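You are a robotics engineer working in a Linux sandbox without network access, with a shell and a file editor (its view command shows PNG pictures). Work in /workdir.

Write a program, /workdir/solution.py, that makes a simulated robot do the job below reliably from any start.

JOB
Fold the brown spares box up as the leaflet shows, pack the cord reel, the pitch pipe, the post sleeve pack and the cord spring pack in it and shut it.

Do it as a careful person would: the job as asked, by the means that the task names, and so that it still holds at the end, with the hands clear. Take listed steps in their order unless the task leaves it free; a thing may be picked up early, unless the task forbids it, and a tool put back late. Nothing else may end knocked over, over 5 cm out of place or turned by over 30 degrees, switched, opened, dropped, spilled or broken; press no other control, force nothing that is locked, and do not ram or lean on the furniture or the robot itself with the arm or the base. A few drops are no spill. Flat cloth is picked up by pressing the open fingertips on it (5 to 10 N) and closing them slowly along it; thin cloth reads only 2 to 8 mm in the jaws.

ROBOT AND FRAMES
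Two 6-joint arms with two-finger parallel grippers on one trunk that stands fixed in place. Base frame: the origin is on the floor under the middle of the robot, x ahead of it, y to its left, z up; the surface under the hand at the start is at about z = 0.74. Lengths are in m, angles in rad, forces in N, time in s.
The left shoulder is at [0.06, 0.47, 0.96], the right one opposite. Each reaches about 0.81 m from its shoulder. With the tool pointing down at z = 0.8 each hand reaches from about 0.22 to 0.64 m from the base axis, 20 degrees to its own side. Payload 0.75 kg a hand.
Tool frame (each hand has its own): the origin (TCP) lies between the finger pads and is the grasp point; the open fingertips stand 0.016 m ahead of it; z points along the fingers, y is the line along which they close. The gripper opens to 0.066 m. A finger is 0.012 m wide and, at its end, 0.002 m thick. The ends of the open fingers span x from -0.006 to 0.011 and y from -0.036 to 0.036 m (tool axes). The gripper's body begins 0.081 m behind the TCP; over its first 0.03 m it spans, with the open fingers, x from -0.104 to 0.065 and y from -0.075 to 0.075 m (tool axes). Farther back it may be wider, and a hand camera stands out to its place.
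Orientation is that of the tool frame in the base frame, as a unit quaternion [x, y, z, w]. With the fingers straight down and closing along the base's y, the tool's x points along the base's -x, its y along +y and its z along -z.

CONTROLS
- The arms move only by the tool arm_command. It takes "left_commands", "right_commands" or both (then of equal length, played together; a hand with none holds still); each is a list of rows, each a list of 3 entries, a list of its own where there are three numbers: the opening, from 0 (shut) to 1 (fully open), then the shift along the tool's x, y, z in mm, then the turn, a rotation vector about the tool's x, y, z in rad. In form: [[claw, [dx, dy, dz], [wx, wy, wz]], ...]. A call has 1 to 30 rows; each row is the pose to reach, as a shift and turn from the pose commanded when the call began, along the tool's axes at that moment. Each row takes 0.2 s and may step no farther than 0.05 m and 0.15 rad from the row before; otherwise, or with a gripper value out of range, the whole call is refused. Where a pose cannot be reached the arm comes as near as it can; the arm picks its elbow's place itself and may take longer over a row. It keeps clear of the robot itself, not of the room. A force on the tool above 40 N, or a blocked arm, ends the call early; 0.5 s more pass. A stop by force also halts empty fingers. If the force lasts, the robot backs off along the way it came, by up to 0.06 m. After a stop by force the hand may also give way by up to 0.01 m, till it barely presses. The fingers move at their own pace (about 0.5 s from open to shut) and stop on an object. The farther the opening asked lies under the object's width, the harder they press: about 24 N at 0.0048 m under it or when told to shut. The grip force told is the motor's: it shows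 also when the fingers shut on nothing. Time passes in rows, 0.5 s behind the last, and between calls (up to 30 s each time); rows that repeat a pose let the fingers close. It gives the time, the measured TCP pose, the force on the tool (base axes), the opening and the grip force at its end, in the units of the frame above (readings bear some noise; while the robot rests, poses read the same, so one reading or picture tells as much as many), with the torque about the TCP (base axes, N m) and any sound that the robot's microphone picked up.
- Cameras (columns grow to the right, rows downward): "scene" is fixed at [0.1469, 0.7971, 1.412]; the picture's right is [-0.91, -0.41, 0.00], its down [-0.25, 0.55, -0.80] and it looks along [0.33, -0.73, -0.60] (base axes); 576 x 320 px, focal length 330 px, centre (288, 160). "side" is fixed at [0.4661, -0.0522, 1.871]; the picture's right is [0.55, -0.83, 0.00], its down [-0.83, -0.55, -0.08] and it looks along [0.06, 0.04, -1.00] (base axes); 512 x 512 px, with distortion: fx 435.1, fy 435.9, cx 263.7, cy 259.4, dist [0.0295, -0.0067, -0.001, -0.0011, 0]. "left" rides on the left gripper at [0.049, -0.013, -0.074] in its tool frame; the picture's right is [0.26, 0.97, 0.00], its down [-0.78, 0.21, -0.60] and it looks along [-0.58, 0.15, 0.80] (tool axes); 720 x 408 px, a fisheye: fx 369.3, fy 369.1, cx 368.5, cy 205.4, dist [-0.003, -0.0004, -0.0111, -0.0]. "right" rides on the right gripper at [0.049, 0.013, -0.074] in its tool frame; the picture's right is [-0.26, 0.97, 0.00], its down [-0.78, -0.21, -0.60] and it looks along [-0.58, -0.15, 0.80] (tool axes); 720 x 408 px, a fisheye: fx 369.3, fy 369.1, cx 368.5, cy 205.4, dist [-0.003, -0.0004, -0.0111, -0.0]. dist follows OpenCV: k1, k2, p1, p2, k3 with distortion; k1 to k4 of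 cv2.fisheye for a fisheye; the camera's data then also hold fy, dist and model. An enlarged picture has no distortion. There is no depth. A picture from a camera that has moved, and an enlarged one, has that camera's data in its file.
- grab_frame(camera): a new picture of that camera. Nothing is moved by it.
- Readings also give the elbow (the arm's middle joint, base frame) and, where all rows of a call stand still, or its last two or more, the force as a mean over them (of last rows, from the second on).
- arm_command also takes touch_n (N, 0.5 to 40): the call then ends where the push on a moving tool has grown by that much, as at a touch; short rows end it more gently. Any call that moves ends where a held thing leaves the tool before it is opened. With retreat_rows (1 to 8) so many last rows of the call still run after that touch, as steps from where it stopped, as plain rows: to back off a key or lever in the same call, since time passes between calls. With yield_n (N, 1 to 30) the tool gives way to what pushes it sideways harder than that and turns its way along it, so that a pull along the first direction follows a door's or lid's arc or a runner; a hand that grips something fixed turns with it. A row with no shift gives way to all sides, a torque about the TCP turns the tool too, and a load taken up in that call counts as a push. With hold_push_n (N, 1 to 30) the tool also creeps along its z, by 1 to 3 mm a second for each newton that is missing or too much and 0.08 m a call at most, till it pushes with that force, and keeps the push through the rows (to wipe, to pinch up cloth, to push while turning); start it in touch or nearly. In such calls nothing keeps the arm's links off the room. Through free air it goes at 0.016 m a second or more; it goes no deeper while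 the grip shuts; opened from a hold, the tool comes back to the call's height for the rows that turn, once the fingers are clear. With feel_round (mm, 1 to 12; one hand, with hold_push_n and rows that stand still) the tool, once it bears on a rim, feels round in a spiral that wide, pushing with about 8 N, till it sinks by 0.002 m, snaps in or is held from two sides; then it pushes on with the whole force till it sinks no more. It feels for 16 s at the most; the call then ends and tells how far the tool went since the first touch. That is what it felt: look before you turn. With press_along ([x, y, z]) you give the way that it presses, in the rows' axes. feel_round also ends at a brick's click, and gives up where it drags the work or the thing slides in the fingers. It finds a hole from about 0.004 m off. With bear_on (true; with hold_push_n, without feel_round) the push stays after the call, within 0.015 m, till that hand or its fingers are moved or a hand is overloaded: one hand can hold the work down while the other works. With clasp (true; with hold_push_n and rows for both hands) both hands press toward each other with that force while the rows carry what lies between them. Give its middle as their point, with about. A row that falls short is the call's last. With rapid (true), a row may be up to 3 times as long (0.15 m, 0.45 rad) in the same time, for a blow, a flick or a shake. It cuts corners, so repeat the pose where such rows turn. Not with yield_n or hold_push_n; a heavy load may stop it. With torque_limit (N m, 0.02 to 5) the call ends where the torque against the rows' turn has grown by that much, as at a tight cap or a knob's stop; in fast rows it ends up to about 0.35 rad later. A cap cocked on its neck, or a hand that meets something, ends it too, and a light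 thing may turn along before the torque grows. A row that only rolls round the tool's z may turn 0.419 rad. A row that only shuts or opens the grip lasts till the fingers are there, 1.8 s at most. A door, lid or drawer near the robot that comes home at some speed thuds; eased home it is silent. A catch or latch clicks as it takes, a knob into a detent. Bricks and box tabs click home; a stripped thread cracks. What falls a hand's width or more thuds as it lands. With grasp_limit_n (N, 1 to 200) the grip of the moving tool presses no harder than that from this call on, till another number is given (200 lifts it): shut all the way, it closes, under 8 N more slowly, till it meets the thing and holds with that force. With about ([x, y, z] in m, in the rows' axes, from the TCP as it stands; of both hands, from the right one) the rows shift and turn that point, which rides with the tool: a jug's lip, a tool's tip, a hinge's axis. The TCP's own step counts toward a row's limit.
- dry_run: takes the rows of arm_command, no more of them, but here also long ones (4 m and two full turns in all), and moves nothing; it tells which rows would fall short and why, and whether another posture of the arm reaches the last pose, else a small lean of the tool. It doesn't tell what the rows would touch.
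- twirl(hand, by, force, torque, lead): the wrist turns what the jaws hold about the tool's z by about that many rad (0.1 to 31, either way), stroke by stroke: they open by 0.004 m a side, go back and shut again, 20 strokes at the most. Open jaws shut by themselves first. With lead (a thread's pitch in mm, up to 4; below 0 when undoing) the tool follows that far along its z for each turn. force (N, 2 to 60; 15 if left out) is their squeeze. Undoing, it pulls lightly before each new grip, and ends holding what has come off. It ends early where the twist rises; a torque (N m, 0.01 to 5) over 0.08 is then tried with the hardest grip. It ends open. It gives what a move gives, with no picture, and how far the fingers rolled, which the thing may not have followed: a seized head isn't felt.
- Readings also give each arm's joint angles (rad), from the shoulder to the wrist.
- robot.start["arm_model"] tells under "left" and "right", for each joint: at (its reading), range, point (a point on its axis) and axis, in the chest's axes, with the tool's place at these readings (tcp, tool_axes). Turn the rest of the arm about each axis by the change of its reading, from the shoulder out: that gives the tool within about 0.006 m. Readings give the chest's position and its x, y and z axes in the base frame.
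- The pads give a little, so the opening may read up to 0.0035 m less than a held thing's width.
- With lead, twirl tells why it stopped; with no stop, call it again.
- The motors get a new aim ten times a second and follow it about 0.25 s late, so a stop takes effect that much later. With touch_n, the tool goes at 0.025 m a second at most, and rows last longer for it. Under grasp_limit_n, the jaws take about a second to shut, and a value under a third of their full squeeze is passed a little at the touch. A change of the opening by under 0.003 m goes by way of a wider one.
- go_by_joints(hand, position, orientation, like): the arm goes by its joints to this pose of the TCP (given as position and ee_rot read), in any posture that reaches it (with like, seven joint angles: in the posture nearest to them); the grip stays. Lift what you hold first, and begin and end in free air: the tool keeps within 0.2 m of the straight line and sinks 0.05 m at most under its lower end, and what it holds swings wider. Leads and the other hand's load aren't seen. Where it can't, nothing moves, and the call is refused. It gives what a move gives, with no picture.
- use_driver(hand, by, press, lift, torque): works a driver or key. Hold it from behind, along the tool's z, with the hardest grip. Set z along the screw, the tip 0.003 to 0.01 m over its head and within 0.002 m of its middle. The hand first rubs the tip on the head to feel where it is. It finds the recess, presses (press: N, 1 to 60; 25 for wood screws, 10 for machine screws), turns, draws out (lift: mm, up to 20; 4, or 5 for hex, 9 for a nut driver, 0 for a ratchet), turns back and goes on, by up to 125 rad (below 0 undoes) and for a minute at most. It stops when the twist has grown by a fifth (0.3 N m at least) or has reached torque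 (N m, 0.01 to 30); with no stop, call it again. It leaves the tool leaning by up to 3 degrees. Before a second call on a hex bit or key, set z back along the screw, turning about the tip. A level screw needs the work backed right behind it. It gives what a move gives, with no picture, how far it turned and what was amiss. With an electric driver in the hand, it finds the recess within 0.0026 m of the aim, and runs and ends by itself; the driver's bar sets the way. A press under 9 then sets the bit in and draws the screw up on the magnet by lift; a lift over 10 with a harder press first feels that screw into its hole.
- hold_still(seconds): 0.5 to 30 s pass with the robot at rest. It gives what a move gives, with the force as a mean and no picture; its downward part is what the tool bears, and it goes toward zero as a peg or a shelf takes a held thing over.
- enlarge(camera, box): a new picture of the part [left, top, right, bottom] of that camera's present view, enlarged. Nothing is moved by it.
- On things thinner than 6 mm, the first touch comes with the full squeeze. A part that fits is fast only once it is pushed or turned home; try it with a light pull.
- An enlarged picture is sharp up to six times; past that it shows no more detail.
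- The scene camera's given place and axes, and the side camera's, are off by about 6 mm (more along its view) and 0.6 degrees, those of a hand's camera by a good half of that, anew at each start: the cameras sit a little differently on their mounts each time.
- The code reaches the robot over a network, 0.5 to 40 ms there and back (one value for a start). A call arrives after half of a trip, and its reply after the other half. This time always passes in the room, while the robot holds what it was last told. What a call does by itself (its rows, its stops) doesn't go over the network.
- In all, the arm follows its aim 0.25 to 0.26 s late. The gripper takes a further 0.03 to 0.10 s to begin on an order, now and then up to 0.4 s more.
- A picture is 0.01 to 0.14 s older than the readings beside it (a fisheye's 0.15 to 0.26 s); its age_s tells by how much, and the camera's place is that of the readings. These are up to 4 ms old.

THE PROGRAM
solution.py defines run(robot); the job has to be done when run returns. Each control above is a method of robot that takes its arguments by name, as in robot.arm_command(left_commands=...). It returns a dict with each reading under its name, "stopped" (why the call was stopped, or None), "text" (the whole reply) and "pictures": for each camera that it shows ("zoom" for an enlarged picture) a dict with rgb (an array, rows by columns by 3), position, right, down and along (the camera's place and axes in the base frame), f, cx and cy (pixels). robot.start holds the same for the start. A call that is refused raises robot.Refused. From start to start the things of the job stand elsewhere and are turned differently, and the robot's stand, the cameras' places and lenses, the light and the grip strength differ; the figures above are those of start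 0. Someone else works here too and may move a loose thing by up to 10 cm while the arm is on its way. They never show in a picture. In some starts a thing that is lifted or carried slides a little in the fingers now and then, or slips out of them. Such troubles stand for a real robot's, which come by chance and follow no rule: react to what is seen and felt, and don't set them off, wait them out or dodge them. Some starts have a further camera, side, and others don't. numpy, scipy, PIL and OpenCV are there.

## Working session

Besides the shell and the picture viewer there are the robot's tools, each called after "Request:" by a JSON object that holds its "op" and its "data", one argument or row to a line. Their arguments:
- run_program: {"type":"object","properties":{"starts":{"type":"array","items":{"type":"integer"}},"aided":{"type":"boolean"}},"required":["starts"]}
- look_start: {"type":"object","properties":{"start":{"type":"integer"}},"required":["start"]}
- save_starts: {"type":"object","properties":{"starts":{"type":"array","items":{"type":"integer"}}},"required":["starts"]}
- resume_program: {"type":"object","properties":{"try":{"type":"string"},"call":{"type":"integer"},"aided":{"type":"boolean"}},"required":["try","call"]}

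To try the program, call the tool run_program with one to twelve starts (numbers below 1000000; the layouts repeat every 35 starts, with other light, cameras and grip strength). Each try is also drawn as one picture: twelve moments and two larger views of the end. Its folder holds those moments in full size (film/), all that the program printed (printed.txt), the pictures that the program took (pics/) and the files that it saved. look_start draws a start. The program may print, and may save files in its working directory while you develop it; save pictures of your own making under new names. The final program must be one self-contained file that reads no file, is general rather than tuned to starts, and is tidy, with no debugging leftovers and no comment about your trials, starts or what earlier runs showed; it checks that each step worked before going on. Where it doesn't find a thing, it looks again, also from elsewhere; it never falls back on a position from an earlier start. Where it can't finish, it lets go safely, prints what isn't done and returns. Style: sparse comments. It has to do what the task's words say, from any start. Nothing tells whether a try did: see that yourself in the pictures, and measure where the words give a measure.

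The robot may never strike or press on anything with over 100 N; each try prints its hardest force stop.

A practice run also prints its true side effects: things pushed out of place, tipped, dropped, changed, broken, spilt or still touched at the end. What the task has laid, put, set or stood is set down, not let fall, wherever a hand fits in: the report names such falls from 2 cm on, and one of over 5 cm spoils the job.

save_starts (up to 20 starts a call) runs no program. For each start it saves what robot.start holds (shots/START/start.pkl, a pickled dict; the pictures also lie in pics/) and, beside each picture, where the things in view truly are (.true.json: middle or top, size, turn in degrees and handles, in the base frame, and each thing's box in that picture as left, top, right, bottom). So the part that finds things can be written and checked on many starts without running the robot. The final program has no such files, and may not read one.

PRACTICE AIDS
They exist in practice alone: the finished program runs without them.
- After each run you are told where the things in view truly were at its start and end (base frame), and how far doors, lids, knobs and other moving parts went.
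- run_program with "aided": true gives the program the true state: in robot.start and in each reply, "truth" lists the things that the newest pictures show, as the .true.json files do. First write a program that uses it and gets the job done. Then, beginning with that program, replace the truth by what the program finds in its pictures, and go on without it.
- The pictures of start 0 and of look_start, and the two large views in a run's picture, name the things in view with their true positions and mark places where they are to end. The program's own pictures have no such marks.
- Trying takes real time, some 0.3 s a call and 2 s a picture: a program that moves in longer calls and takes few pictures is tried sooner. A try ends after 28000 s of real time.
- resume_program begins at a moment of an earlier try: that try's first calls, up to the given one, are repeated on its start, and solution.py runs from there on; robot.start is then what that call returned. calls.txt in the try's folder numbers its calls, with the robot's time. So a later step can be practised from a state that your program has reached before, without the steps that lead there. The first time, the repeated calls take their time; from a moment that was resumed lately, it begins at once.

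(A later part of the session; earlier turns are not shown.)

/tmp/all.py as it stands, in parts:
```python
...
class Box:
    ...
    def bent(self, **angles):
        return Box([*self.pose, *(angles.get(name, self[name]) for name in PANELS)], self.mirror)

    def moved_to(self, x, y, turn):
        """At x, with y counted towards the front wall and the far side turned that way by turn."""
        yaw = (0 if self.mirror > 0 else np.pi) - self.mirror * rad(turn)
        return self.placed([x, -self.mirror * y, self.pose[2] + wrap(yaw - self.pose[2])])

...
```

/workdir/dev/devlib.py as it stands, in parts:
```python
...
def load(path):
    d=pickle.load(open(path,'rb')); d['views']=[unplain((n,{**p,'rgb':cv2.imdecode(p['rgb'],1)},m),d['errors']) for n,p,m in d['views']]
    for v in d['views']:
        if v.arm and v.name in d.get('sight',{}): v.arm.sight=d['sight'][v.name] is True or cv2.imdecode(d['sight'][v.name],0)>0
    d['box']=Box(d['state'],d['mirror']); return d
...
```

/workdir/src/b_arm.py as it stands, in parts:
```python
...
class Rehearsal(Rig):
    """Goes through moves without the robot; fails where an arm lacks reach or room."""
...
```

Request:
{"op": "run_program", "data": {
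  "starts": [5,0,18,19],
  "aided": true
}}

```text
start 5: the program ran to its end; ended at 468 s after 321 calls; force stops 0; side effects: none; picture: runs/074_start5/film.png
truly, at the start (base frame, m): brown spares box middle [0.419, 0.119, 0.741], turned -172.0 degrees; cord reel middle [0.348, 0.378, 0.751], turned 176.0 degrees; brown spares box inside top [0.419, 0.117, 0.743], turned -172.0 degrees; pitch pipe middle [0.539, 0.362, 0.749], turned -23.0 degrees; post sleeve pack middle [0.317, -0.304, 0.75], turned -81.0 degrees; cord spring pack middle [0.388, -0.306, 0.749], turned -107.0 degrees; brown spares box right lid wing middle [0.34, -0.117, 0.741], turned to 0.0 degrees (shut 90.0, open 0.0); brown spares box right back ear middle [0.314, -0.009, 0.741], turned to 0.0 degrees (shut 90.0, open 0.0); brown spares box lid middle [0.45, -0.098, 0.741], turned to 0.0 degrees (shut 90.0, open 0.0); brown spares box back wall middle [0.435, 0.008, 0.741], turned to -0.0 degrees (shut 90.0, open 0.0); brown spares box front wall middle [0.403, 0.23, 0.741], turned to -0.0 degrees (shut 90.0, open 0.0); brown spares box wall top middle [0.398, 0.259, 0.741], turned to -0.0 degrees (shut 90.0, open 0.0); brown spares box right front ear middle [0.282, 0.213, 0.741], turned to -0.0 degrees (shut 90.0, open 0.0); brown spares box inner wall middle [0.394, 0.287, 0.741], turned to -0.0 degrees (shut 90.0, open 0.0); brown spares box lid flap middle [0.465, -0.199, 0.741], turned to 0.0 degrees (shut 90.0, open 0.0); brown spares box right side middle [0.298, 0.102, 0.741], turned to 0.0 degrees (shut 90.0, open 0.0)
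truly, at the end (base frame, m): brown spares box middle [0.425, 0.039, 0.741], turned -178.0 degrees; cord reel middle [0.348, 0.378, 0.751], turned 176.0 degrees; brown spares box inside top [0.426, 0.038, 0.743], turned -178.0 degrees; pitch pipe middle [0.539, 0.362, 0.749], turned -23.0 degrees; post sleeve pack middle [0.301, -0.376, 0.75], turned -92.0 degrees; cord spring pack middle [0.399, -0.389, 0.749], turned -119.0 degrees; brown spares box wall top middle [0.422, 0.123, 0.794], turned to 70.2 degrees (shut 90.0, open 0.0); brown spares box inner wall middle [0.422, 0.119, 0.77], turned to 107.3 degrees (shut 90.0, open 0.0); brown spares box front wall middle [0.422, 0.126, 0.767], turned to 89.7 degrees (shut 90.0, open 0.0); brown spares box left front ear middle [0.49, 0.125, 0.768], turned to 89.6 degrees (shut 90.0, open 0.0); brown spares box right front ear middle [0.355, 0.12, 0.767], turned to 89.6 degrees (shut 90.0, open 0.0); brown spares box left back ear middle [0.535, -0.067, 0.767], turned to -16.9 degrees (shut 90.0, open 0.0); brown spares box right back ear middle [0.317, -0.072, 0.767], turned to -34.6 degrees (shut 90.0, open 0.0); brown spares box lid middle [0.434, -0.18, 0.741], turned to -0.0 degrees (shut 90.0, open 0.0); brown spares box back wall middle [0.43, -0.073, 0.742], turned to 0.0 degrees (shut 90.0, open 0.0); brown spares box left lid wing middle [0.546, -0.179, 0.742], turned to 0.2 degrees (shut 90.0, open 0.0)
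truly, parts that move: brown spares box right lid wing turns from 90 (shut) to 0 (open) degrees: 0 at the start, 0 to 0.2 on the way, 0.2 at the end; brown spares box right back ear turns from 90 (shut) to 0 (open) degrees: 0 at the start, -68.1 to 1.5 on the way, -34.6 at the end; brown spares box lid turns from 90 (shut) to 0 (open) degrees: 0 at the start, -0.1 to 0.1 on the way, -0 at the end; brown spares box back wall turns from 90 (shut) to 0 (open) degrees: -0 at the start, -0.4 to 1.1 on the way, 0 at the end; brown spares box front wall turns from 90 (shut) to 0 (open) degrees: -0 at the start, -0 to 90.5 on the way, 89.7 at the end; brown spares box wall top turns from 90 (shut) to 0 (open) degrees: -0 at the start, -0 to 97.4 on the way, 70.2 at the end; brown spares box right front ear turns from 90 (shut) to 0 (open) degrees: -0 at the start, -68.1 to 156.1 on the way, 89.6 at the end; brown spares box inner wall turns from 90 (shut) to 0 (open) degrees: -0 at the start, -0 to 108.7 on the way, 107.3 at the end
not done: pressing the tabs home (it did not stay as it was put)

start 0: the program ran to its end; ended at 1018 s after 640 calls; force stops 0; side effects: none; picture: runs/074_start0/film.png
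truly, at the start (base frame, m): brown spares box middle [0.379, -0.107, 0.741], turned -18.0 degrees; cord reel middle [0.33, 0.404, 0.751], turned -4.0 degrees; brown spares box inside top [0.379, -0.105, 0.743], turned -18.0 degrees; pitch pipe middle [0.642, 0.283, 0.749], turned -42.0 degrees; post sleeve pack middle [0.291, -0.348, 0.75], turned 83.0 degrees; cord spring pack middle [0.669, -0.344, 0.749], turned 159.0 degrees; brown spares box right front ear middle [0.461, -0.251, 0.741], turned to -0.0 degrees (shut 90.0, open 0.0); brown spares box wall top middle [0.336, -0.242, 0.741], turned to -0.0 degrees (shut 90.0, open 0.0); brown spares box inner wall middle [0.327, -0.269, 0.741], turned to -0.0 degrees (shut 90.0, open 0.0); brown spares box front wall middle [0.345, -0.214, 0.741], turned to -0.0 degrees (shut 90.0, open 0.0); brown spares box right side middle [0.495, -0.144, 0.741], turned to 0.0 degrees (shut 90.0, open 0.0); brown spares box left lid wing middle [0.34, 0.139, 0.741], turned to 0.0 degrees (shut 90.0, open 0.0); brown spares box left back ear middle [0.296, 0.037, 0.741], turned to 0.0 degrees (shut 90.0, open 0.0); brown spares box lid middle [0.445, 0.102, 0.741], turned to 0.0 degrees (shut 90.0, open 0.0); brown spares box back wall middle [0.413, 0.0, 0.741], turned to -0.0 degrees (shut 90.0, open 0.0); brown spares box lid flap middle [0.477, 0.199, 0.741], turned to 0.0 degrees (shut 90.0, open 0.0)
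truly, at the end (base frame, m): brown spares box middle [0.392, 0.012, 0.741], turned -91.0 degrees; cord reel middle [0.426, 0.055, 0.754], turned -25.0 degrees; brown spares box inside top [0.394, 0.012, 0.743], turned -91.0 degrees; pitch pipe middle [0.359, 0.057, 0.752], turned -63.0 degrees; post sleeve pack middle [0.425, -0.036, 0.753], turned 87.0 degrees; cord spring pack middle [0.357, -0.031, 0.752], turned 88.0 degrees; brown spares box left lid wing middle [0.559, 0.1, 0.848], turned to 90.1 degrees (shut 90.0, open 0.0); brown spares box left side middle [0.395, 0.109, 0.767], turned to 88.7 degrees (shut 90.0, open 0.0); brown spares box right lid wing middle [0.554, -0.084, 0.848], turned to 90.6 degrees (shut 90.0, open 0.0); brown spares box right side middle [0.39, -0.084, 0.767], turned to 90.3 degrees (shut 90.0, open 0.0); brown spares box left front ear middle [0.311, 0.082, 0.768], turned to 89.6 degrees (shut 90.0, open 0.0); brown spares box left back ear middle [0.477, 0.078, 0.768], turned to 90.3 degrees (shut 90.0, open 0.0); brown spares box lid flap middle [0.609, 0.007, 0.918], turned to 62.7 degrees (shut 90.0, open 0.0); brown spares box wall top middle [0.309, 0.014, 0.793], turned to 80.2 degrees (shut 90.0, open 0.0); brown spares box right front ear middle [0.307, -0.053, 0.767], turned to 89.6 degrees (shut 90.0, open 0.0); brown spares box right back ear middle [0.475, -0.058, 0.767], turned to 87.0 degrees (shut 90.0, open 0.0)
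truly, parts that move: brown spares box right front ear turns from 90 (shut) to 0 (open) degrees: -0 at the start, -66.2 to 154.6 on the way, 89.6 at the end; brown spares box wall top turns from 90 (shut) to 0 (open) degrees: -0 at the start, -0 to 98.2 on the way, 80.2 at the end; brown spares box inner wall turns from 90 (shut) to 0 (open) degrees: -0 at the start, -0 to 109.7 on the way, 98.9 at the end; brown spares box front wall turns from 90 (shut) to 0 (open) degrees: -0 at the start, -0 to 90.5 on the way, 89.5 at the end; brown spares box right side turns from 90 (shut) to 0 (open) degrees: 0 at the start, 0 to 158.4 on the way, 90.3 at the end; brown spares box left lid wing turns from 90 (shut) to 0 (open) degrees: 0 at the start, -0.9 to 152.5 on the way, 90.1 at the end; brown spares box left back ear turns from 90 (shut) to 0 (open) degrees: 0 at the start, -68.5 to 155.2 on the way, 90.3 at the end; brown spares box lid turns from 90 (shut) to 0 (open) degrees: 0 at the start, -0.1 to 52.7 on the way, 23.2 at the end
not done: moving the box into reach (the box is not seen as it should be)

start 18: the program ran to its end; ended at 969 s after 597 calls; force stops 0; side effects: none; picture: runs/074_start18/film.png
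truly, at the start (base frame, m): brown spares box middle [0.334, 0.105, 0.741], turned 165.0 degrees; cord reel middle [0.514, 0.472, 0.751], turned 110.0 degrees; brown spares box inside top [0.334, 0.103, 0.743], turned 165.0 degrees; pitch pipe middle [0.299, 0.399, 0.749], turned 95.0 degrees; post sleeve pack middle [0.215, -0.332, 0.75], turned -108.0 degrees; cord spring pack middle [0.39, -0.416, 0.749], turned 0.0 degrees; brown spares box back wall middle [0.304, -0.003, 0.741], turned to -0.0 degrees (shut 90.0, open 0.0); brown spares box lid middle [0.276, -0.106, 0.741], turned to 0.0 degrees (shut 90.0, open 0.0); brown spares box right lid wing middle [0.167, -0.08, 0.741], turned to 0.0 degrees (shut 90.0, open 0.0); brown spares box right back ear middle [0.187, 0.03, 0.741], turned to 0.0 degrees (shut 90.0, open 0.0); brown spares box left lid wing middle [0.383, -0.139, 0.741], turned to 0.0 degrees (shut 90.0, open 0.0); brown spares box left back ear middle [0.422, -0.035, 0.741], turned to 0.0 degrees (shut 90.0, open 0.0); brown spares box lid flap middle [0.249, -0.205, 0.741], turned to 0.0 degrees (shut 90.0, open 0.0); brown spares box right side middle [0.216, 0.138, 0.741], turned to 0.0 degrees (shut 90.0, open 0.0); brown spares box left side middle [0.452, 0.073, 0.741], turned to 0.0 degrees (shut 90.0, open 0.0); brown spares box wall top middle [0.371, 0.241, 0.741], turned to -0.0 degrees (shut 90.0, open 0.0)
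truly, at the end (base frame, m): brown spares box middle [0.389, 0.0, 0.741], turned -92.0 degrees; cord reel middle [0.427, 0.042, 0.754], turned 69.0 degrees; brown spares box inside top [0.391, 0.0, 0.743], turned -92.0 degrees; pitch pipe middle [0.357, 0.045, 0.752], turned 75.0 degrees; post sleeve pack middle [0.422, -0.045, 0.753], turned -92.0 degrees; cord spring pack middle [0.354, -0.043, 0.752], turned 88.0 degrees; brown spares box left lid wing middle [0.549, 0.086, 0.853], turned to 91.8 degrees (shut 90.0, open 0.0); brown spares box right lid wing middle [0.543, -0.097, 0.853], turned to 91.2 degrees (shut 90.0, open 0.0); brown spares box left side middle [0.393, 0.097, 0.767], turned to 89.1 degrees (shut 90.0, open 0.0); brown spares box right side middle [0.386, -0.096, 0.767], turned to 90.7 degrees (shut 90.0, open 0.0); brown spares box left front ear middle [0.308, 0.071, 0.767], turned to 89.6 degrees (shut 90.0, open 0.0); brown spares box left back ear middle [0.475, 0.066, 0.767], turned to 89.3 degrees (shut 90.0, open 0.0); brown spares box lid flap middle [0.593, -0.007, 0.927], turned to 61.7 degrees (shut 90.0, open 0.0); brown spares box right front ear middle [0.304, -0.064, 0.767], turned to 89.6 degrees (shut 90.0, open 0.0); brown spares box right back ear middle [0.471, -0.07, 0.767], turned to 88.4 degrees (shut 90.0, open 0.0); brown spares box wall top middle [0.306, 0.003, 0.793], turned to 88.4 degrees (shut 90.0, open 0.0)
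truly, parts that move: brown spares box back wall turns from 90 (shut) to 0 (open) degrees: -0 at the start, -0.4 to 90.5 on the way, 34.1 at the end; brown spares box lid turns from 90 (shut) to 0 (open) degrees: 0 at the start, -0.2 to 55.8 on the way, 24.4 at the end; brown spares box right lid wing turns from 90 (shut) to 0 (open) degrees: 0 at the start, 0 to 153.7 on the way, 91.2 at the end; brown spares box right back ear turns from 90 (shut) to 0 (open) degrees: 0 at the start, -68.4 to 152.3 on the way, 88.4 at the end; brown spares box left lid wing turns from 90 (shut) to 0 (open) degrees: 0 at the start, 0 to 154.7 on the way, 91.8 at the end; brown spares box left back ear turns from 90 (shut) to 0 (open) degrees: 0 at the start, -66.2 to 153.5 on the way, 89.3 at the end; brown spares box lid flap turns from 90 (shut) to 0 (open) degrees: 0 at the start, -35.2 to 112.2 on the way, 61.7 at the end; brown spares box right side turns from 90 (shut) to 0 (open) degrees: 0 at the start, 0 to 157.9 on the way, 90.7 at the end
not done: moving the box into reach (the box is not seen as it should be)

start 19: the program ran to its end; ended at 748 s after 468 calls; force stops 0; side effects: none; picture: runs/074_start19/film.png
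truly, at the start (base frame, m): brown spares box middle [0.422, 0.036, 0.741], turned 177.0 degrees; cord reel middle [0.337, 0.32, 0.751], turned -6.0 degrees; brown spares box inside top [0.422, 0.034, 0.743], turned 177.0 degrees; pitch pipe middle [0.657, 0.275, 0.749], turned -112.0 degrees; post sleeve pack middle [0.707, -0.446, 0.75], turned -6.0 degrees; cord spring pack middle [0.345, -0.378, 0.749], turned 140.0 degrees; brown spares box right lid wing middle [0.3, -0.181, 0.741], turned to 0.0 degrees (shut 90.0, open 0.0); brown spares box right back ear middle [0.295, -0.07, 0.741], turned to 0.0 degrees (shut 90.0, open 0.0); brown spares box back wall middle [0.417, -0.076, 0.741], turned to -0.0 degrees (shut 90.0, open 0.0); brown spares box lid middle [0.412, -0.183, 0.741], turned to 0.0 degrees (shut 90.0, open 0.0); brown spares box right side middle [0.3, 0.042, 0.741], turned to 0.0 degrees (shut 90.0, open 0.0); brown spares box lid flap middle [0.407, -0.285, 0.741], turned to 0.0 degrees (shut 90.0, open 0.0); brown spares box left lid wing middle [0.523, -0.192, 0.741], turned to 0.0 degrees (shut 90.0, open 0.0); brown spares box left back ear middle [0.539, -0.081, 0.741], turned to 0.0 degrees (shut 90.0, open 0.0); brown spares box right front ear middle [0.305, 0.154, 0.741], turned to -0.0 degrees (shut 90.0, open 0.0); brown spares box front wall middle [0.427, 0.148, 0.741], turned to -0.0 degrees (shut 90.0, open 0.0)
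truly, at the end (base frame, m): brown spares box middle [0.366, -0.015, 0.741], turned 169.0 degrees; cord reel middle [0.337, 0.32, 0.751], turned -6.0 degrees; brown spares box inside top [0.366, -0.017, 0.743], turned 169.0 degrees; pitch pipe middle [0.553, 0.302, 0.749], turned -114.0 degrees; post sleeve pack middle [0.587, -0.444, 0.75], turned -5.0 degrees; cord spring pack middle [0.345, -0.378, 0.749], turned 140.0 degrees; brown spares box lid flap middle [0.327, -0.22, 0.937], turned to -20.9 degrees (shut 90.0, open 0.0); brown spares box right lid wing middle [0.249, -0.138, 0.86], turned to 90.6 degrees (shut 90.0, open 0.0); brown spares box lid middle [0.336, -0.172, 0.849], turned to 25.3 degrees (shut 90.0, open 0.0); brown spares box wall top middle [0.382, 0.067, 0.793], turned to 79.9 degrees (shut 90.0, open 0.0); brown spares box left lid wing middle [0.429, -0.173, 0.86], turned to 90.9 degrees (shut 90.0, open 0.0); brown spares box inner wall middle [0.381, 0.063, 0.769], turned to 99.2 degrees (shut 90.0, open 0.0); brown spares box front wall middle [0.382, 0.07, 0.767], turned to 89.5 degrees (shut 90.0, open 0.0); brown spares box right front ear middle [0.316, 0.079, 0.767], turned to 89.6 degrees (shut 90.0, open 0.0); brown spares box left front ear middle [0.447, 0.054, 0.767], turned to 89.6 degrees (shut 90.0, open 0.0); brown spares box right side middle [0.271, 0.003, 0.767], turned to 90.3 degrees (shut 90.0, open 0.0)
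truly, parts that move: brown spares box right lid wing turns from 90 (shut) to 0 (open) degrees: 0 at the start, -0.4 to 152.9 on the way, 90.6 at the end; brown spares box right back ear turns from 90 (shut) to 0 (open) degrees: 0 at the start, -69.6 to 152.5 on the way, 88.8 at the end; brown spares box back wall turns from 90 (shut) to 0 (open) degrees: -0 at the start, -0.3 to 90.5 on the way, 40.1 at the end; brown spares box lid turns from 90 (shut) to 0 (open) degrees: 0 at the start, -0.2 to 52.9 on the way, 25.3 at the end; brown spares box right side turns from 90 (shut) to 0 (open) degrees: 0 at the start, 0 to 158.2 on the way, 90.3 at the end; brown spares box lid flap turns from 90 (shut) to 0 (open) degrees: 0 at the start, -40.1 to 2.6 on the way, -20.9 at the end; brown spares box left lid wing turns from 90 (shut) to 0 (open) degrees: 0 at the start, 0 to 153.4 on the way, 90.9 at the end; brown spares box left back ear turns from 90 (shut) to 0 (open) degrees: 0 at the start, -67.7 to 153.9 on the way, 89.6 at the end
not done: moving the box into reach (it did not stay as it was put)
```

```bash
cd /workdir; cat > top.sh <<'E'
# top.sh dirs...: the steps, fits and failures of runs
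for d in "$@"; do echo "== $d"; grep -v "^    \[.*: p \|^      *\(left\|right\|scene\) \[\|width \|near: \|^  File\|^    [a-z]\|^Traceback\|\^^" $d/log.txt | sed 's/\.0\b//g; s/^ *//; s/ real=[0-9]*//; s/ tilt 0//; s/; the commanded.*//; s/stopped in row/row/; s/the held thing //' | cut -c1-${W:-140}; done
E
chmod +x top.sh; ./top.sh runs/074_start0 runs/074_start19
```

```text
== runs/074_start0
[33] cal n=2940 med=0.19 [0.378 -0.101 5.984] err [-0.9 6.3 0.5]
[33] cord reel found (4.94) [0.325 0.407] err [-4.9 2.9 0]
[33] pitch pipe found (6.58) [0.633 0.291] err [-8.6 7.8 0]
[33] post sleeve pack found (3.58) [0.293 -0.342] err [1.5 6.2 0]
[33] cord spring pack found (3.57) [0.668 -0.334] err [-1 10.2 1]
[33] t=42 setting the pitch pipe aside
[36] pitch pipe found (1.00) [0.636 0.291] err [-6.2 7.8 0]
[51] t=91 setting the cord spring pack aside
[54] cord spring pack found (0.49) [0.672 -0.334] err [2.6 10.2 1]
[66] t=109 moving the box into reach
[85] t=130 fit [402.7 -40.4 351.8] err [-0.3 6.6 0.6]  n=639/644 mis=0.001
[85] t=130 moving the box into reach
[102] t=148 fit [407.4 -28.8 356.1] err [-0.6 6.2 0.6]  n=635/640 mis=0.001
[121] cal n=1946 med=0.17 [0.406 -0.026 6.216] err [-2.1 8.6 0.6]
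[121] t=171 lifting the far side
[133] FAILED: the finger did not find the slit
[146] t=206 fit [409.5 -25.3 355.1] err [-1.5 8.7 0.1] FS=-0 n=634/639 mis=0.001
[146] t=206 moving the box into reach
[163] t=224 fit [399.1 -20.6 357] err [-1.9 8.4 0.7]  n=635/644 mis=0.001
[163] t=224 lifting the far side
[184] t=251 fit [397.7 -21.4 358.4] err [-2.3 8.6 0.5] FS=11 n=634/639 mis=0.001
[184] t=251 moving the box into reach
[201] t=270 fit [416.8 -39 357.5] err [-1.2 8 0.8]  n=633/640 mis=0.001
[201] t=270 lifting the near side
[219] t=296 fit [416.3 -38.3 357.9] err [-1.7 8.7 0.4] NS=11 n=633/637 mis=0.001
[219] t=296 folding the far side up
[236] t=324 fit [417.1 -38.3 357.8] err [-1.9 8.7 0.3] FS=90(91) FFE=-34(-34) FBE=-36(-35) n=705/738 mis=0.001
[236] t=324 folding the near side up
[253] t=354 fit [417.3 -38.7 357.7] err [-1.7 8.3 0.7] NS=92 NFE=-36(-35) NBE=-36(-35) n=738/805 mis=0.001
[253] t=354 folding the far front ear in
[271] t=386 fit [417.8 -39.9 357.7] err [-1.2 9.1 0.6] FFE=90(90) n=722/764 mis=0.001
[271] t=386 folding the near front ear in
[291] t=426 fit [418 -39.2 357.8] err [-1 8.8 0.7] NFE=88(90) n=706/764 mis=0.001
[291] t=426 rolling the front wall over
>> 306 row 2 (right hand): left the tool
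>> 308 row 1 (right hand): left the tool
>> 312 heard: click, click
[319] t=470 fit [419.2 -40.8 358.2] err [-1.8 9.2 0.7] FRONT=88(90) WT=90(80) IW=90(100) n=701/819 mis=0.002
[319] t=470 folding the far back ear in
[340] t=515 fit [419.2 -41.2 358.2] err [-1.8 8.8 0.7] WT=90(80) IW=90(100) FBE=90(89) n=693/785 mis=0.002
[340] t=515 folding the near back ear in
[361] t=560 fit [419.2 -41.6 358.2] err [-1.8 9.4 0.7] WT=90(80) IW=90(100) NBE=92(91) n=691/790 mis=0.002
[361] t=560 raising the back wall
[389] t=620 fit [417.4 -40.8 358.5] err [-2.6 10.2 0.5] WT=90(80) IW=90(99) BW=44 lid=27(26) flap=1(1) n=350/416 mis=0.009
[389] t=620 moving the box into reach
[405] t=638 fit [370 17.8 370.5] err [-3 9.8 0.6] WT=90(80) IW=90(99) n=312/369 mis=0.007
[405] t=638 folding the far wing in
[429] t=682 fit [372.3 19.8 370.7] err [-3.7 10.8 0.7] WT=90(80) IW=90(99) BW=40 lid=25(26) flap=-5(1) FWG=91(91) n=340/433 mis=0.005
[429] t=682 folding the near wing in
[454] t=729 fit [372.2 18.6 370.8] err [-3.8 9.6 0.3] WT=90(80) IW=90(99) BW=35 lid=26(26) flap=-2(1) NW=87(90) n=404/534 mis=0.004
[454] t=729 folding the flap in
[475] t=764 fit [370.8 19 370.7] err [-3.2 10 0.2] WT=90(80) IW=90(99) BW=31 lid=24(23) flap=64(63) n=409/563 mis=0.002
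[475] t=764 moving the box into reach
[491] t=788 fit [392.2 8.2 269.9] err [-2.8 9.2 0.5] WT=90(80) IW=90(99) n=632/713 mis=0.003
[491] t=788 packing the cord reel
[493] cord reel found (0.94) [0.325 0.408] err [-5.5 4 0]
[510] t=817 fit [392.2 15.1 270.1] err [-2.8 9.1 0.6] WT=90(80) IW=90(99) n=614/682 mis=0.004
[510] cord reel found (1.81) [0.425 0.061] err [-2.5 9.5 0]
[510] t=817 packing the pitch pipe
[512] pitch pipe found (0.64) [0.572 0.322] err [-3 8 0]
[529] t=846 fit [390.7 21.1 269.4] err [-2.3 9.1 0.8] WT=90(80) IW=90(99) n=607/681 mis=0.003
[529] pitch pipe found (2.14) [0.357 0.065] err [-3.4 7.6 0]
[529] t=846 packing the post sleeve pack
[531] post sleeve pack found (0.54) [0.294 -0.341] err [3 7.3 0]
[548] t=872 fit [390.7 21.2 269.3] err [-2.3 9.2 0.7] WT=90(80) IW=90(99) n=610/679 mis=0.020
[548] post sleeve pack found (1.57) [0.425 -0.026] err [-1.2 9.7 1]
[548] t=872 packing the cord spring pack
[551] cord spring pack found (0.62) [0.576 -0.349] err [2.5 11.6 1]
[572] t=910 fit [390.1 21 269.1] err [-1.9 9 0.5] WT=90(80) IW=90(99) n=633/709 mis=0.054
[583] t=922 fit [389.7 20.9 269.2] err [-2.3 8.9 0.2] WT=90(80) n=1740/1934 mis=0.054
[594] t=939 fit [389.5 21 269.2] err [-2.5 9 0.2] WT=90(80) n=2716/3034 mis=0.057
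[594] FAILED: the box is not seen as it should be
[598] t=956 moving the box into reach
[601] FAILED: the box has moved
[614] t=975 fit [389.9 20.9 269.1] err [-2.1 8.9 0.4] WT=90(80) IW=90(99) n=647/716 mis=0.054
[625] t=986 fit [389.6 20.8 269.2] err [-2.4 8.8 0.2] WT=90(80) n=1762/1959 mis=0.056
[636] t=1003 fit [389.4 21 269.2] err [-2.6 9 0.2] WT=90(80) n=2706/3037 mis=0.058
devlib.Failed: the box is not seen as it should be
not done: moving the box into reach (the box is not seen as it should be) t=1018
== runs/074_start19
[33] cal n=2994 med=0.24 [0.425 0.032 3.088] err [3 -4.2 -0.4]
[33] cord reel found (5.47) [0.342 0.314] err [5.4 -5.6 0]
[33] pitch pipe found (5.93) [0.659 0.269] err [2.3 -5.9 -0]
[33] post sleeve pack found (1.17) [0.702 -0.449] err [-5.1 -3.1 0.1]
[33] cord spring pack found (4.06) [0.345 -0.379] err [0.4 -1.4 0]
[33] t=42 setting the pitch pipe aside
[36] pitch pipe found (1.00) [0.663 0.267] err [6.4 -7.9 -0]
[50] t=86 setting the post sleeve pack aside
[53] post sleeve pack found (0.48) [0.707 -0.449] err [-0 -3.3 -0]
[83] cal n=1912 med=0.15 [0.425 0.032 3.091] err [3.3 -3.8 -0.2]
[83] t=130 lifting the far side
[104] t=164 fit [425.4 31.7 176.5] err [3.4 -4.3 -0.1] FS=10 n=593/597 mis=0.001
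[104] t=164 lifting the near side
[124] t=192 fit [427.2 32.4 177.3] err [3.2 -3.6 -0.2] NS=10 n=586/593 mis=0.001
[124] t=192 moving the box into reach
[141] t=211 fit [419.2 48.2 181] err [3.2 -3.8 -0.2]  n=576/585 mis=0.001
[141] t=211 folding the far side up
[155] t=238 fit [419.1 48.2 181.2] err [4.1 -3.8 -0.3] FS=88 FFE=-28(-32) FBE=-32(-33) n=648/670 mis=0.002
[155] t=238 folding the near side up
[171] t=267 fit [419.7 48 181.2] err [3.7 -4 -0.1] NS=92 NFE=-36(-36) NBE=-36(-36) n=669/711 mis=0.002
[171] t=267 folding the far front ear in
[189] t=299 fit [419.8 48.4 181.2] err [3.8 -3.6 -0.3] FFE=90(90) n=655/704 mis=0.001
[189] t=299 folding the near front ear in
[208] t=340 fit [421.2 48.1 180.9] err [3.2 -3.9 0.1] NFE=90(90) n=645/694 mis=0.002
[208] t=340 rolling the front wall over
>> 224 row 3 (left hand): left the tool
>> 230 heard: click, click
[237] t=383 fit [427.8 48.4 180.6] err [3.8 -4.6 -0.2] FRONT=89(90) WT=90(80) IW=90(100) n=619/731 mis=0.001
[237] t=383 folding the far back ear in
[255] t=413 fit [427.6 48.5 180.6] err [3.6 -4.5 -0.2] WT=90(80) IW=90(100) FBE=90(90) n=593/693 mis=0.001
[255] t=413 folding the near back ear in
[276] t=459 fit [428.6 48.5 180.7] err [3.6 -4.5 -0.2] WT=90(80) IW=90(100) NBE=92(89) n=562/659 mis=0.002
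[276] t=459 raising the back wall
[304] t=520 fit [426.8 49.9 180] err [2.8 -4.1 -0] WT=90(80) IW=90(100) BW=44 lid=26(27) flap=-4(1) n=368/437 mis=0.006
[304] t=520 moving the box into reach
[319] t=540 fit [367.5 -17.8 169.2] err [2.5 -3.8 -0.2] WT=90(80) IW=90(100) n=303/360 mis=0.008
[319] t=540 folding the far wing in
[344] t=584 fit [365.7 -18.8 169.4] err [1.7 -3.8 0.4] WT=90(80) IW=90(99) BW=44 lid=25(26) flap=-22(-21) FWG=91(91) n=358/412 mis=0.003
[344] t=584 folding the near wing in
[370] t=632 fit [364.7 -19.8 169.9] err [1.7 -4.8 -0.1] WT=90(80) IW=90(99) BW=42 lid=27(27) flap=-22(-21) NW=94(91) n=399/446 mis=0.004
[370] t=632 moving the box into reach
[386] t=651 fit [367.4 -17.6 169.3] err [2.4 -4.6 -0.1] WT=90(80) IW=90(99) n=389/437 mis=0.003
[386] t=651 moving the box into reach
[402] t=670 fit [369.1 -18.9 169.5] err [2.1 -4.9 -0] WT=90(80) IW=90(99) n=394/451 mis=0.003
[402] t=670 moving the box into reach
[417] t=688 fit [367.7 -18.3 169.2] err [1.7 -4.3 -0.1] WT=90(80) IW=90(99) n=393/452 mis=0.004
[417] t=688 moving the box into reach
[433] t=706 fit [369.6 -19.1 169.2] err [1.6 -4.1 -0.1] WT=90(80) IW=90(99) n=403/451 mis=0.004
[433] t=706 moving the box into reach
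[449] t=725 fit [369.1 -20.2 168.7] err [2.1 -4.2 -0] WT=90(80) IW=90(99) n=409/468 mis=0.010
[449] t=725 moving the box into reach
[464] t=742 fit [367.9 -19.8 169.1] err [1.9 -4.8 -0.3] WT=90(80) IW=90(99) n=420/478 mis=0.012
devlib.Failed: it did not stay as it was put
not done: moving the box into reach (it did not stay as it was put) t=748
```

```bash
cd /workdir; ./top.sh runs/074_start18 | grep -v "found\|t=[0-9]* [a-eg-z]\|t=[0-9]* fo" | sed 's/ n=.*mis/ mis/' ; ./top.sh runs/074_start5 | tail -32 | sed 's/ n=.*mis/ mis/'; for s in 5 0 18 19; do echo $s; sed -n '/rolling the front/,/folding the far back/p' runs/074_start$s/log.txt | grep "near:\|: p \|>>" | sed 's/\.0\b//g; s/^ *//; s/; the comm.*//' | cut -c1-90 | head -22; done
```

```text
== runs/074_start18
[33] cal n=2048 med=0.18 [0.333 0.109 2.889] err [-1.2 3.9 0.7]
[85] t=126 fit [395.4 48.3 170.4] err [-0.6 5.3 0.8]  mis=0.001
[101] t=144 fit [413 29.4 177.7] err [-0 5.4 0.6]  mis=0.001
[120] cal n=1942 med=0.16 [0.411 0.029 3.102] err [-1.8 5.1 0.8]
[141] t=201 fit [410.8 31 176.7] err [-2.2 6 0.9] FS=11 mis=0.001
[155] t=217 fit [421.5 38 179.8] err [-1.5 5 0.6]  mis=0.001
[175] t=247 fit [421.8 38.9 180.1] err [-2.2 4.9 1] NS=11 mis=0.001
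[192] t=276 fit [421.9 39.4 180.3] err [-2.1 5.4 0.8] FS=88 FFE=-30(-30) FBE=-32(-31) mis=0.002
[209] t=305 fit [422.6 40 180.2] err [-2.4 6 1] NS=92 NFE=-36(-35) NBE=-36(-35) mis=0.001
[227] t=337 fit [420.1 39.7 181.3] err [-2.9 5.7 0.9] FFE=88(88) mis=0.002
[247] t=378 fit [420.3 39.8 181.4] err [-2.7 4.8 0.9] NFE=88(90) mis=0.002
[275] t=421 fit [426.6 40.5 180.4] err [-2.4 5.5 0.9] FRONT=90(90) WT=90(79) IW=90(100) mis=0.001
>> 280 heard: click, click
[285] t=432 fit [426.9 40.8 180.5] err [-2.1 4.8 0.9]  mis=0.002
[306] t=477 fit [426.1 41.1 180.5] err [-1.9 5.1 1] FBE=92(90) mis=0.002
[327] t=522 fit [426.5 41.3 180.6] err [-1.5 4.3 0.6] NBE=90(89) mis=0.002
[353] t=581 fit [425 43.3 180] err [-3 5.3 1.3] BW=43 lid=29(28) flap=1(1) mis=0.004
[366] t=598 fit [367.2 -16 169.1] err [-1.8 5 1.1]  mis=0.002
[389] t=642 fit [369.9 -13.6 168.1] err [-2.1 4.4 0.7] BW=42 lid=26(28) flap=4(2) FWG=91(92) mis=0.002
[412] t=688 fit [368.9 -12.5 168.5] err [-2.1 3.5 1.3] BW=38 lid=27(28) flap=1(-0) NW=90(91) mis=0.003
[436] t=726 fit [367.6 -15.2 168.6] err [-2.4 1.8 1.2] BW=36 lid=22(24) flap=67(62) mis=0.005
[452] t=750 fit [388.7 -1 269.2] err [-2.3 5 1.2]  mis=0.004
[472] t=781 fit [388.9 3.1 269.3] err [-2.1 5.1 0.3]  mis=0.005
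[492] t=810 fit [388.2 5.7 268.9] err [-1.8 4.7 0.9]  mis=0.004
[512] t=838 fit [388.1 5.8 269] err [-1.9 4.8 1]  mis=0.023
[529] t=864 fit [387.5 5.2 268.8] err [-1.5 5.2 0.8]  mis=0.068
[540] t=875 fit [387.8 5.3 268.9] err [-1.2 5.3 0.9]  mis=0.060
[551] t=891 fit [387.7 5.4 268.9] err [-1.3 5.4 0.9]  mis=0.059
[551] FAILED: the box is not seen as it should be
[558] FAILED: the box has moved
[571] t=925 fit [387.3 5.4 268.8] err [-1.7 5.4 0.8]  mis=0.067
[582] t=937 fit [387.7 5.6 268.9] err [-1.3 5.6 0.9]  mis=0.060
[593] t=954 fit [387.5 5.6 268.9] err [-1.5 5.6 0.9]  mis=0.059
devlib.Failed: the box is not seen as it should be
not done: moving the box into reach (the box is not seen as it should be) t=969
[36] post sleeve pack found (0.51) [0.315 -0.303] err [-2.2 0.6 1]
[50] t=90 setting the cord spring pack aside
[52] cord spring pack found (0.60) [0.386 -0.304] err [-1.9 1.5 -0]
[66] t=109 moving the box into reach
[86] t=129 fit [416.5 45 184.7] err [-3.5 2 0.5]  mis=0.001
[105] cal n=1950 med=0.19 [0.419 0.044 3.221] err [-1.4 1.4 0.1]
[105] t=151 moving the box into reach
[123] t=176 fit [405.5 22.9 182.3] err [-0.5 1.9 0.3]  mis=0.001
[123] t=176 lifting the far side
[144] t=202 fit [404.9 23.9 181.8] err [-1.1 2.9 0.3] FS=11 mis=0.001
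[144] t=202 moving the box into reach
[161] t=220 fit [416.7 38.2 182.3] err [-0.3 2.2 -0.2]  mis=0.002
[161] t=220 lifting the near side
[181] t=248 fit [417.7 39.2 182.9] err [-0.3 2.2 0] NS=12 mis=0.001
[181] t=248 folding the far side up
[198] t=277 fit [417.8 40 183.1] err [-1.2 3 0.2] FS=86(87) FFE=-18(-17) FBE=-18(-17) mis=0.001
[198] t=277 folding the near side up
[215] t=307 fit [418.6 41.1 183.1] err [-0.4 2.1 0.1] NS=92(91) NFE=-34(-35) NBE=-34(-35) mis=0.002
[215] t=307 folding the far front ear in
[233] t=338 fit [418.9 41.2 183.1] err [-1.1 2.2 0.2] FFE=88(89) mis=0.002
[233] t=338 folding the near front ear in
[253] t=379 fit [419.9 40.8 182.8] err [-1.1 1.8 0.3] NFE=90(90) mis=0.002
[253] t=379 rolling the front wall over
[278] t=420 fit [424.6 42.1 182.3] err [-0.4 3.1 -0.2] FRONT=89(90) WT=90(70) IW=90(108) mis=0.002
[278] t=420 pressing the tabs home
[291] t=434 fit [424.9 42.4 182.4] err [-0.1 2.4 -0.1] WT=90(70) IW=90(108) mis=0.002
[291] t=434 pressing the tabs home
[305] t=449 fit [425.1 42 182.4] err [0.1 3 -0.1] WT=90(70) IW=90(108) mis=0.002
[305] t=449 pressing the tabs home
[317] t=462 fit [425.6 42.6 182.3] err [0.6 3.6 -0.2] WT=90(70) IW=90(107) mis=0.002
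devlib.Failed: it did not stay as it was put
not done: pressing the tabs home (it did not stay as it was put) t=468
5
[257] near: misfit 0.011 shift [-7.8 -14.2 -0.1] 37
[260] under: p [57 -188 8] err [2.2 -1 -0.1] F [-6 -4 3] w 0 N 17 
[262] 17: p [57 -91 83] err [2.1 -0.9 1.2] F [-6 -5 4] w 39.8 N 0 
[263] 72: p [58 -64 56] err [2.9 3.4 7.1] F [-6 -5 7] w 60.5 N 1 
[264] 96: p [57 -64 37] err [1.6 -0.2 0.9] F [-5 -2 6] w 57.1 N 1 
[265] 120: p [55 -63 25] err [-0.4 1.6 0.2] F [0 1 5] w 49 N 2 
[266] 140: p [53 -67 18] err [-1.7 1.7 1] F [-6 -5 5] w 38.6 N 1 
[267] 155: p [54 -71 13] err [-1.4 2.3 1.6] F [-8 -7 5] w 27.9 N 1 
[269] squeezed: p [55 -79 15] err [-0.1 3.6 3.2] F [4 6 -6] w 11.6 N 19 
[270] more: p [55 -80 15] err [0.3 2.7 3.1] F [4 5 -5] w 9.9 N 16 
[271] rocked: p [55 -82 14] err [0.2 0.9 2.3] F [-9 -8 13] w 9.1 N 23 
[272] open: p [53 -84 7] err [-2.1 -1.8 -6] F [-1 -1 -3] w 24.1 N 0 
[283] near: misfit 0.008 shift [0 1.7 0.1] 107
[284] press 6: p [-1 -83 55] err [-0.9 -2.3 1.3] F [2 2 18] w 39.9 N 0 
[285] press 12: p [-1 -83 55] err [-0.8 -2.4 1.2] F [4 2 26] w 39.9 N 0 
[286] press 18: p [-1 -83 55] err [-0.7 -2.4 1.1] F [3 3 33] w 39.9 N 0 
[297] near: misfit 0.009 shift [-0.8 1.8 0] 110
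[298] press 6: p [-2 -83 56] err [-1.6 -1.6 1.6] F [-3 -2 19] w 40 N 0 
[299] press 12: p [-1 -83 55] err [-1.5 -1.6 1.5] F [-6 -4 23] w 40 N 0 
[300] press 18: p [-1 -83 55] err [-1.4 -1.7 1.3] F [1 1 30] w 40 N 0 
[309] near: misfit 0.008 shift [-0.5 1.6 0] 109
[310] press 6: p [-2 -81 56] err [-1.8 -0.3 1.7] F [-1 -2 19] w 40 N 0 
0
[296] near: misfit 0.002 shift [1.1 0.2 -0.1] 50
[299] under: p [55 -188 8] err [-0.4 -1.8 -0] F [-5 -4 4] w 0 N 19 
[301] 17: p [56 -91 83] err [1.2 -0.9 1.1] F [-6 -5 5] w 39.6 N 0 
[302] 72: p [58 -66 55] err [2.6 1.4 6.8] F [-8 -8 10] w 60.5 N 2 
[303] 96: p [57 -65 35] err [2.1 -1.1 -1.2] F [-3 -5 5] w 56.9 N 1 
[304] 120: p [57 -64 25] err [1.9 0.9 0.7] F [-6 -4 6] w 49.3 N 0 
[305] 140: p [55 -68 15] err [-0.1 1.3 -1.2] F [-6 -5 5] w 37.8 N 3 
>> 306 stopped in row 2 (right hand): the held thing left the tool
[307] 155: p [53 -76 10] err [-2.3 -2.4 -1.7] F [-8 -7 3] w 29.2 N 4 
>> 308 stopped in row 1 (right hand): the held thing left the tool
[310] squeezed: p [53 -85 9] err [-2.4 -2 -1.9] F [7 7 -5] w 8.6 N 21 
[311] more: p [52 -85 10] err [-3 -2.2 -1.6] F [1 3 -8] w 8.6 N 22 
>> 312 heard: click, click
[312] rocked: p [54 -86 9] err [-0.7 -3.2 -2.6] F [-6 -9 9] w 9 N 22 
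[313] open: p [54 -84 9] err [-0.6 -1.8 -3.8] F [-5 -4 -1] w 24.1 N 0 
18
[254] near: misfit 0.029 shift [2.7 1.9 0.5] 37
[257] under: p [56 -187 9] err [0.6 -0.4 0.2] F [-6 -4 4] w 0 N 24 
[259] 17: p [57 -91 84] err [1.8 -0.5 1.8] F [-7 -5 3] w 39.8 N 0 
[260] 72: p [58 -63 57] err [2.6 4.2 7.9] F [-6 -5 8] w 60.5 N 2 
[261] 96: p [57 -64 37] err [2 -0.4 0.6] F [-5 -4 5] w 56.8 N 1 
[262] 120: p [56 -64 27] err [1.3 0.5 2.1] F [-7 -6 6] w 48.3 N 1 
[263] 140: p [54 -66 18] err [-1 3 1.6] F [-7 -5 4] w 38.7 N 2 
[264] 155: p [54 -70 13] err [-1 3.4 1.5] F [-8 -7 5] w 29 N 1 
[266] squeezed: p [55 -80 14] err [-0.3 3.4 2.2] F [11 11 -3] w 8.3 N 33 
[267] more: p [55 -80 14] err [-0.4 3.1 2.3] F [9 10 -3] w 8.3 N 33 
[268] rocked: p [55 -82 12] err [-0.5 0.8 1.1] F [-9 -8 9] w 9 N 33 
[269] open: p [54 -83 10] err [-0.8 -0.8 -3] F [-3 -2 -1] w 23.8 N 0 
[279] near: misfit 0.002 shift [0.6 0.8 -0.1] 111
>> 280 heard: click, click
[280] press 6: p [-1 -81 53] err [-1 0.1 -0.8] F [3 2 17] w 39.7 N 0 
19
[215] near: misfit 0.003 shift [1.7 1.2 0.1] 40
[218] under: p [56 -188 9] err [0.7 -1.2 0.9] F [-6 -3 4] w 0 N 24 
[220] 17: p [57 -92 84] err [1.6 -2.1 1.9] F [-6 -5 3] w 39.8 N 0 
[221] 72: p [58 -65 56] err [3 2.3 7.6] F [-5 -4 6] w 60.3 N 2 
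[222] 96: p [57 -65 38] err [1.8 -0.9 1.9] F [-4 -3 5] w 57.7 N 2 
[223] 120: p [57 -65 27] err [1.8 -0.2 2.1] F [-6 -5 6] w 48.9 N 1 
>> 224 stopped in row 3 (left hand): the held thing left the tool
[225] 140: p [54 -67 20] err [-1.1 2.3 3.6] F [-6 -4 4] w 38.9 N 2 
[226] 155: p [55 -71 15] err [-0.2 2.4 4.3] F [-7 -5 5] w 29.3 N 1 
[228] squeezed: p [55 -81 16] err [-0.3 2.1 4.7] F [9 10 -2] w 8.6 N 31 
[229] more: p [55 -81 16] err [-0.4 2 4.7] F [10 8 -4] w 8.6 N 32 
>> 230 heard: click, click
[230] rocked: p [56 -83 16] err [0.8 0.3 4.3] F [-7 -8 10] w 8.7 N 31 
[231] open: p [54 -84 11] err [-0.7 -1.4 -2.2] F [-4 -4 -2] w 23.7 N 0 
```

```bash
cd /workdir; cat > /tmp/t12.py <<'E'
import sys; sys.path.insert(0,'/workdir/dev')
from devlib import *
job,n,truth=pickle.load(open(sys.argv[1],'rb')); job.rig.robot=None
box=job.box; real=job.rig
def why(step,b):
    job.rig=Rehearsal(real); job.box=b
    try: step(); return 'ok'
    except Failed as f: return str(f)[4:]
t=time.time()
for fl in 5,-5,-15,-22,-30: print(fl,why(job.bend_flap,box.bent(flap=fl)),time.time()-t)
for x in (0.35,0.368,0.385,0.40):
    for y in (-0.04,-0.018,0.005,0.03): print(x,y,[why(job.bend_flap,box.moved_to(x,y,t))[:19] for t in(-20,-11,-3,5)])
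E
python3 /tmp/t12.py runs/074_start19/state_0370.pkl
```

```text
5 ok 0.04306769371032715
-5 ok 0.08503270149230957
-15 ok 0.12651968002319336
-22 right hand does not reach [ 0.291 -0.204  0.939] 0.14584040641784668
-30 right hand does not reach [ 0.263 -0.235  0.965] 0.16446828842163086
0.35 -0.04 ['left hand does not ', 'right hand does not', 'right hand does not', 'ok']
0.35 -0.018 ['ok', 'ok', 'right hand does not', 'ok']
0.35 0.005 ['ok', 'ok', 'right hand does not', 'ok']
0.35 0.03 ['ok', 'ok', 'right hand does not', 'ok']
0.368 -0.04 ['left hand does not ', 'right hand does not', 'ok', 'ok']
0.368 -0.018 ['ok', 'right hand does not', 'right hand does not', 'ok']
0.368 0.005 ['ok', 'ok', 'right hand does not', 'ok']
0.368 0.03 ['ok', 'ok', 'right hand does not', 'ok']
0.385 -0.04 ['left hand does not ', 'left hand does not ', 'ok', 'ok']
0.385 -0.018 ['left hand does not ', 'right hand does not', 'right hand does not', 'ok']
0.385 0.005 ['ok', 'right hand does not', 'right hand does not', 'ok']
0.385 0.03 ['ok', 'ok', 'right hand does not', 'ok']
0.4 -0.04 ['left hand does not ', 'left hand does not ', 'ok', 'ok']
0.4 -0.018 ['left hand does not ', 'right hand does not', 'ok', 'ok']
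0.4 0.005 ['left hand does not ', 'right hand does not', 'right hand does not', 'ok']
0.4 0.03 ['ok', 'right hand does not', 'right hand does not', 'ok']
```

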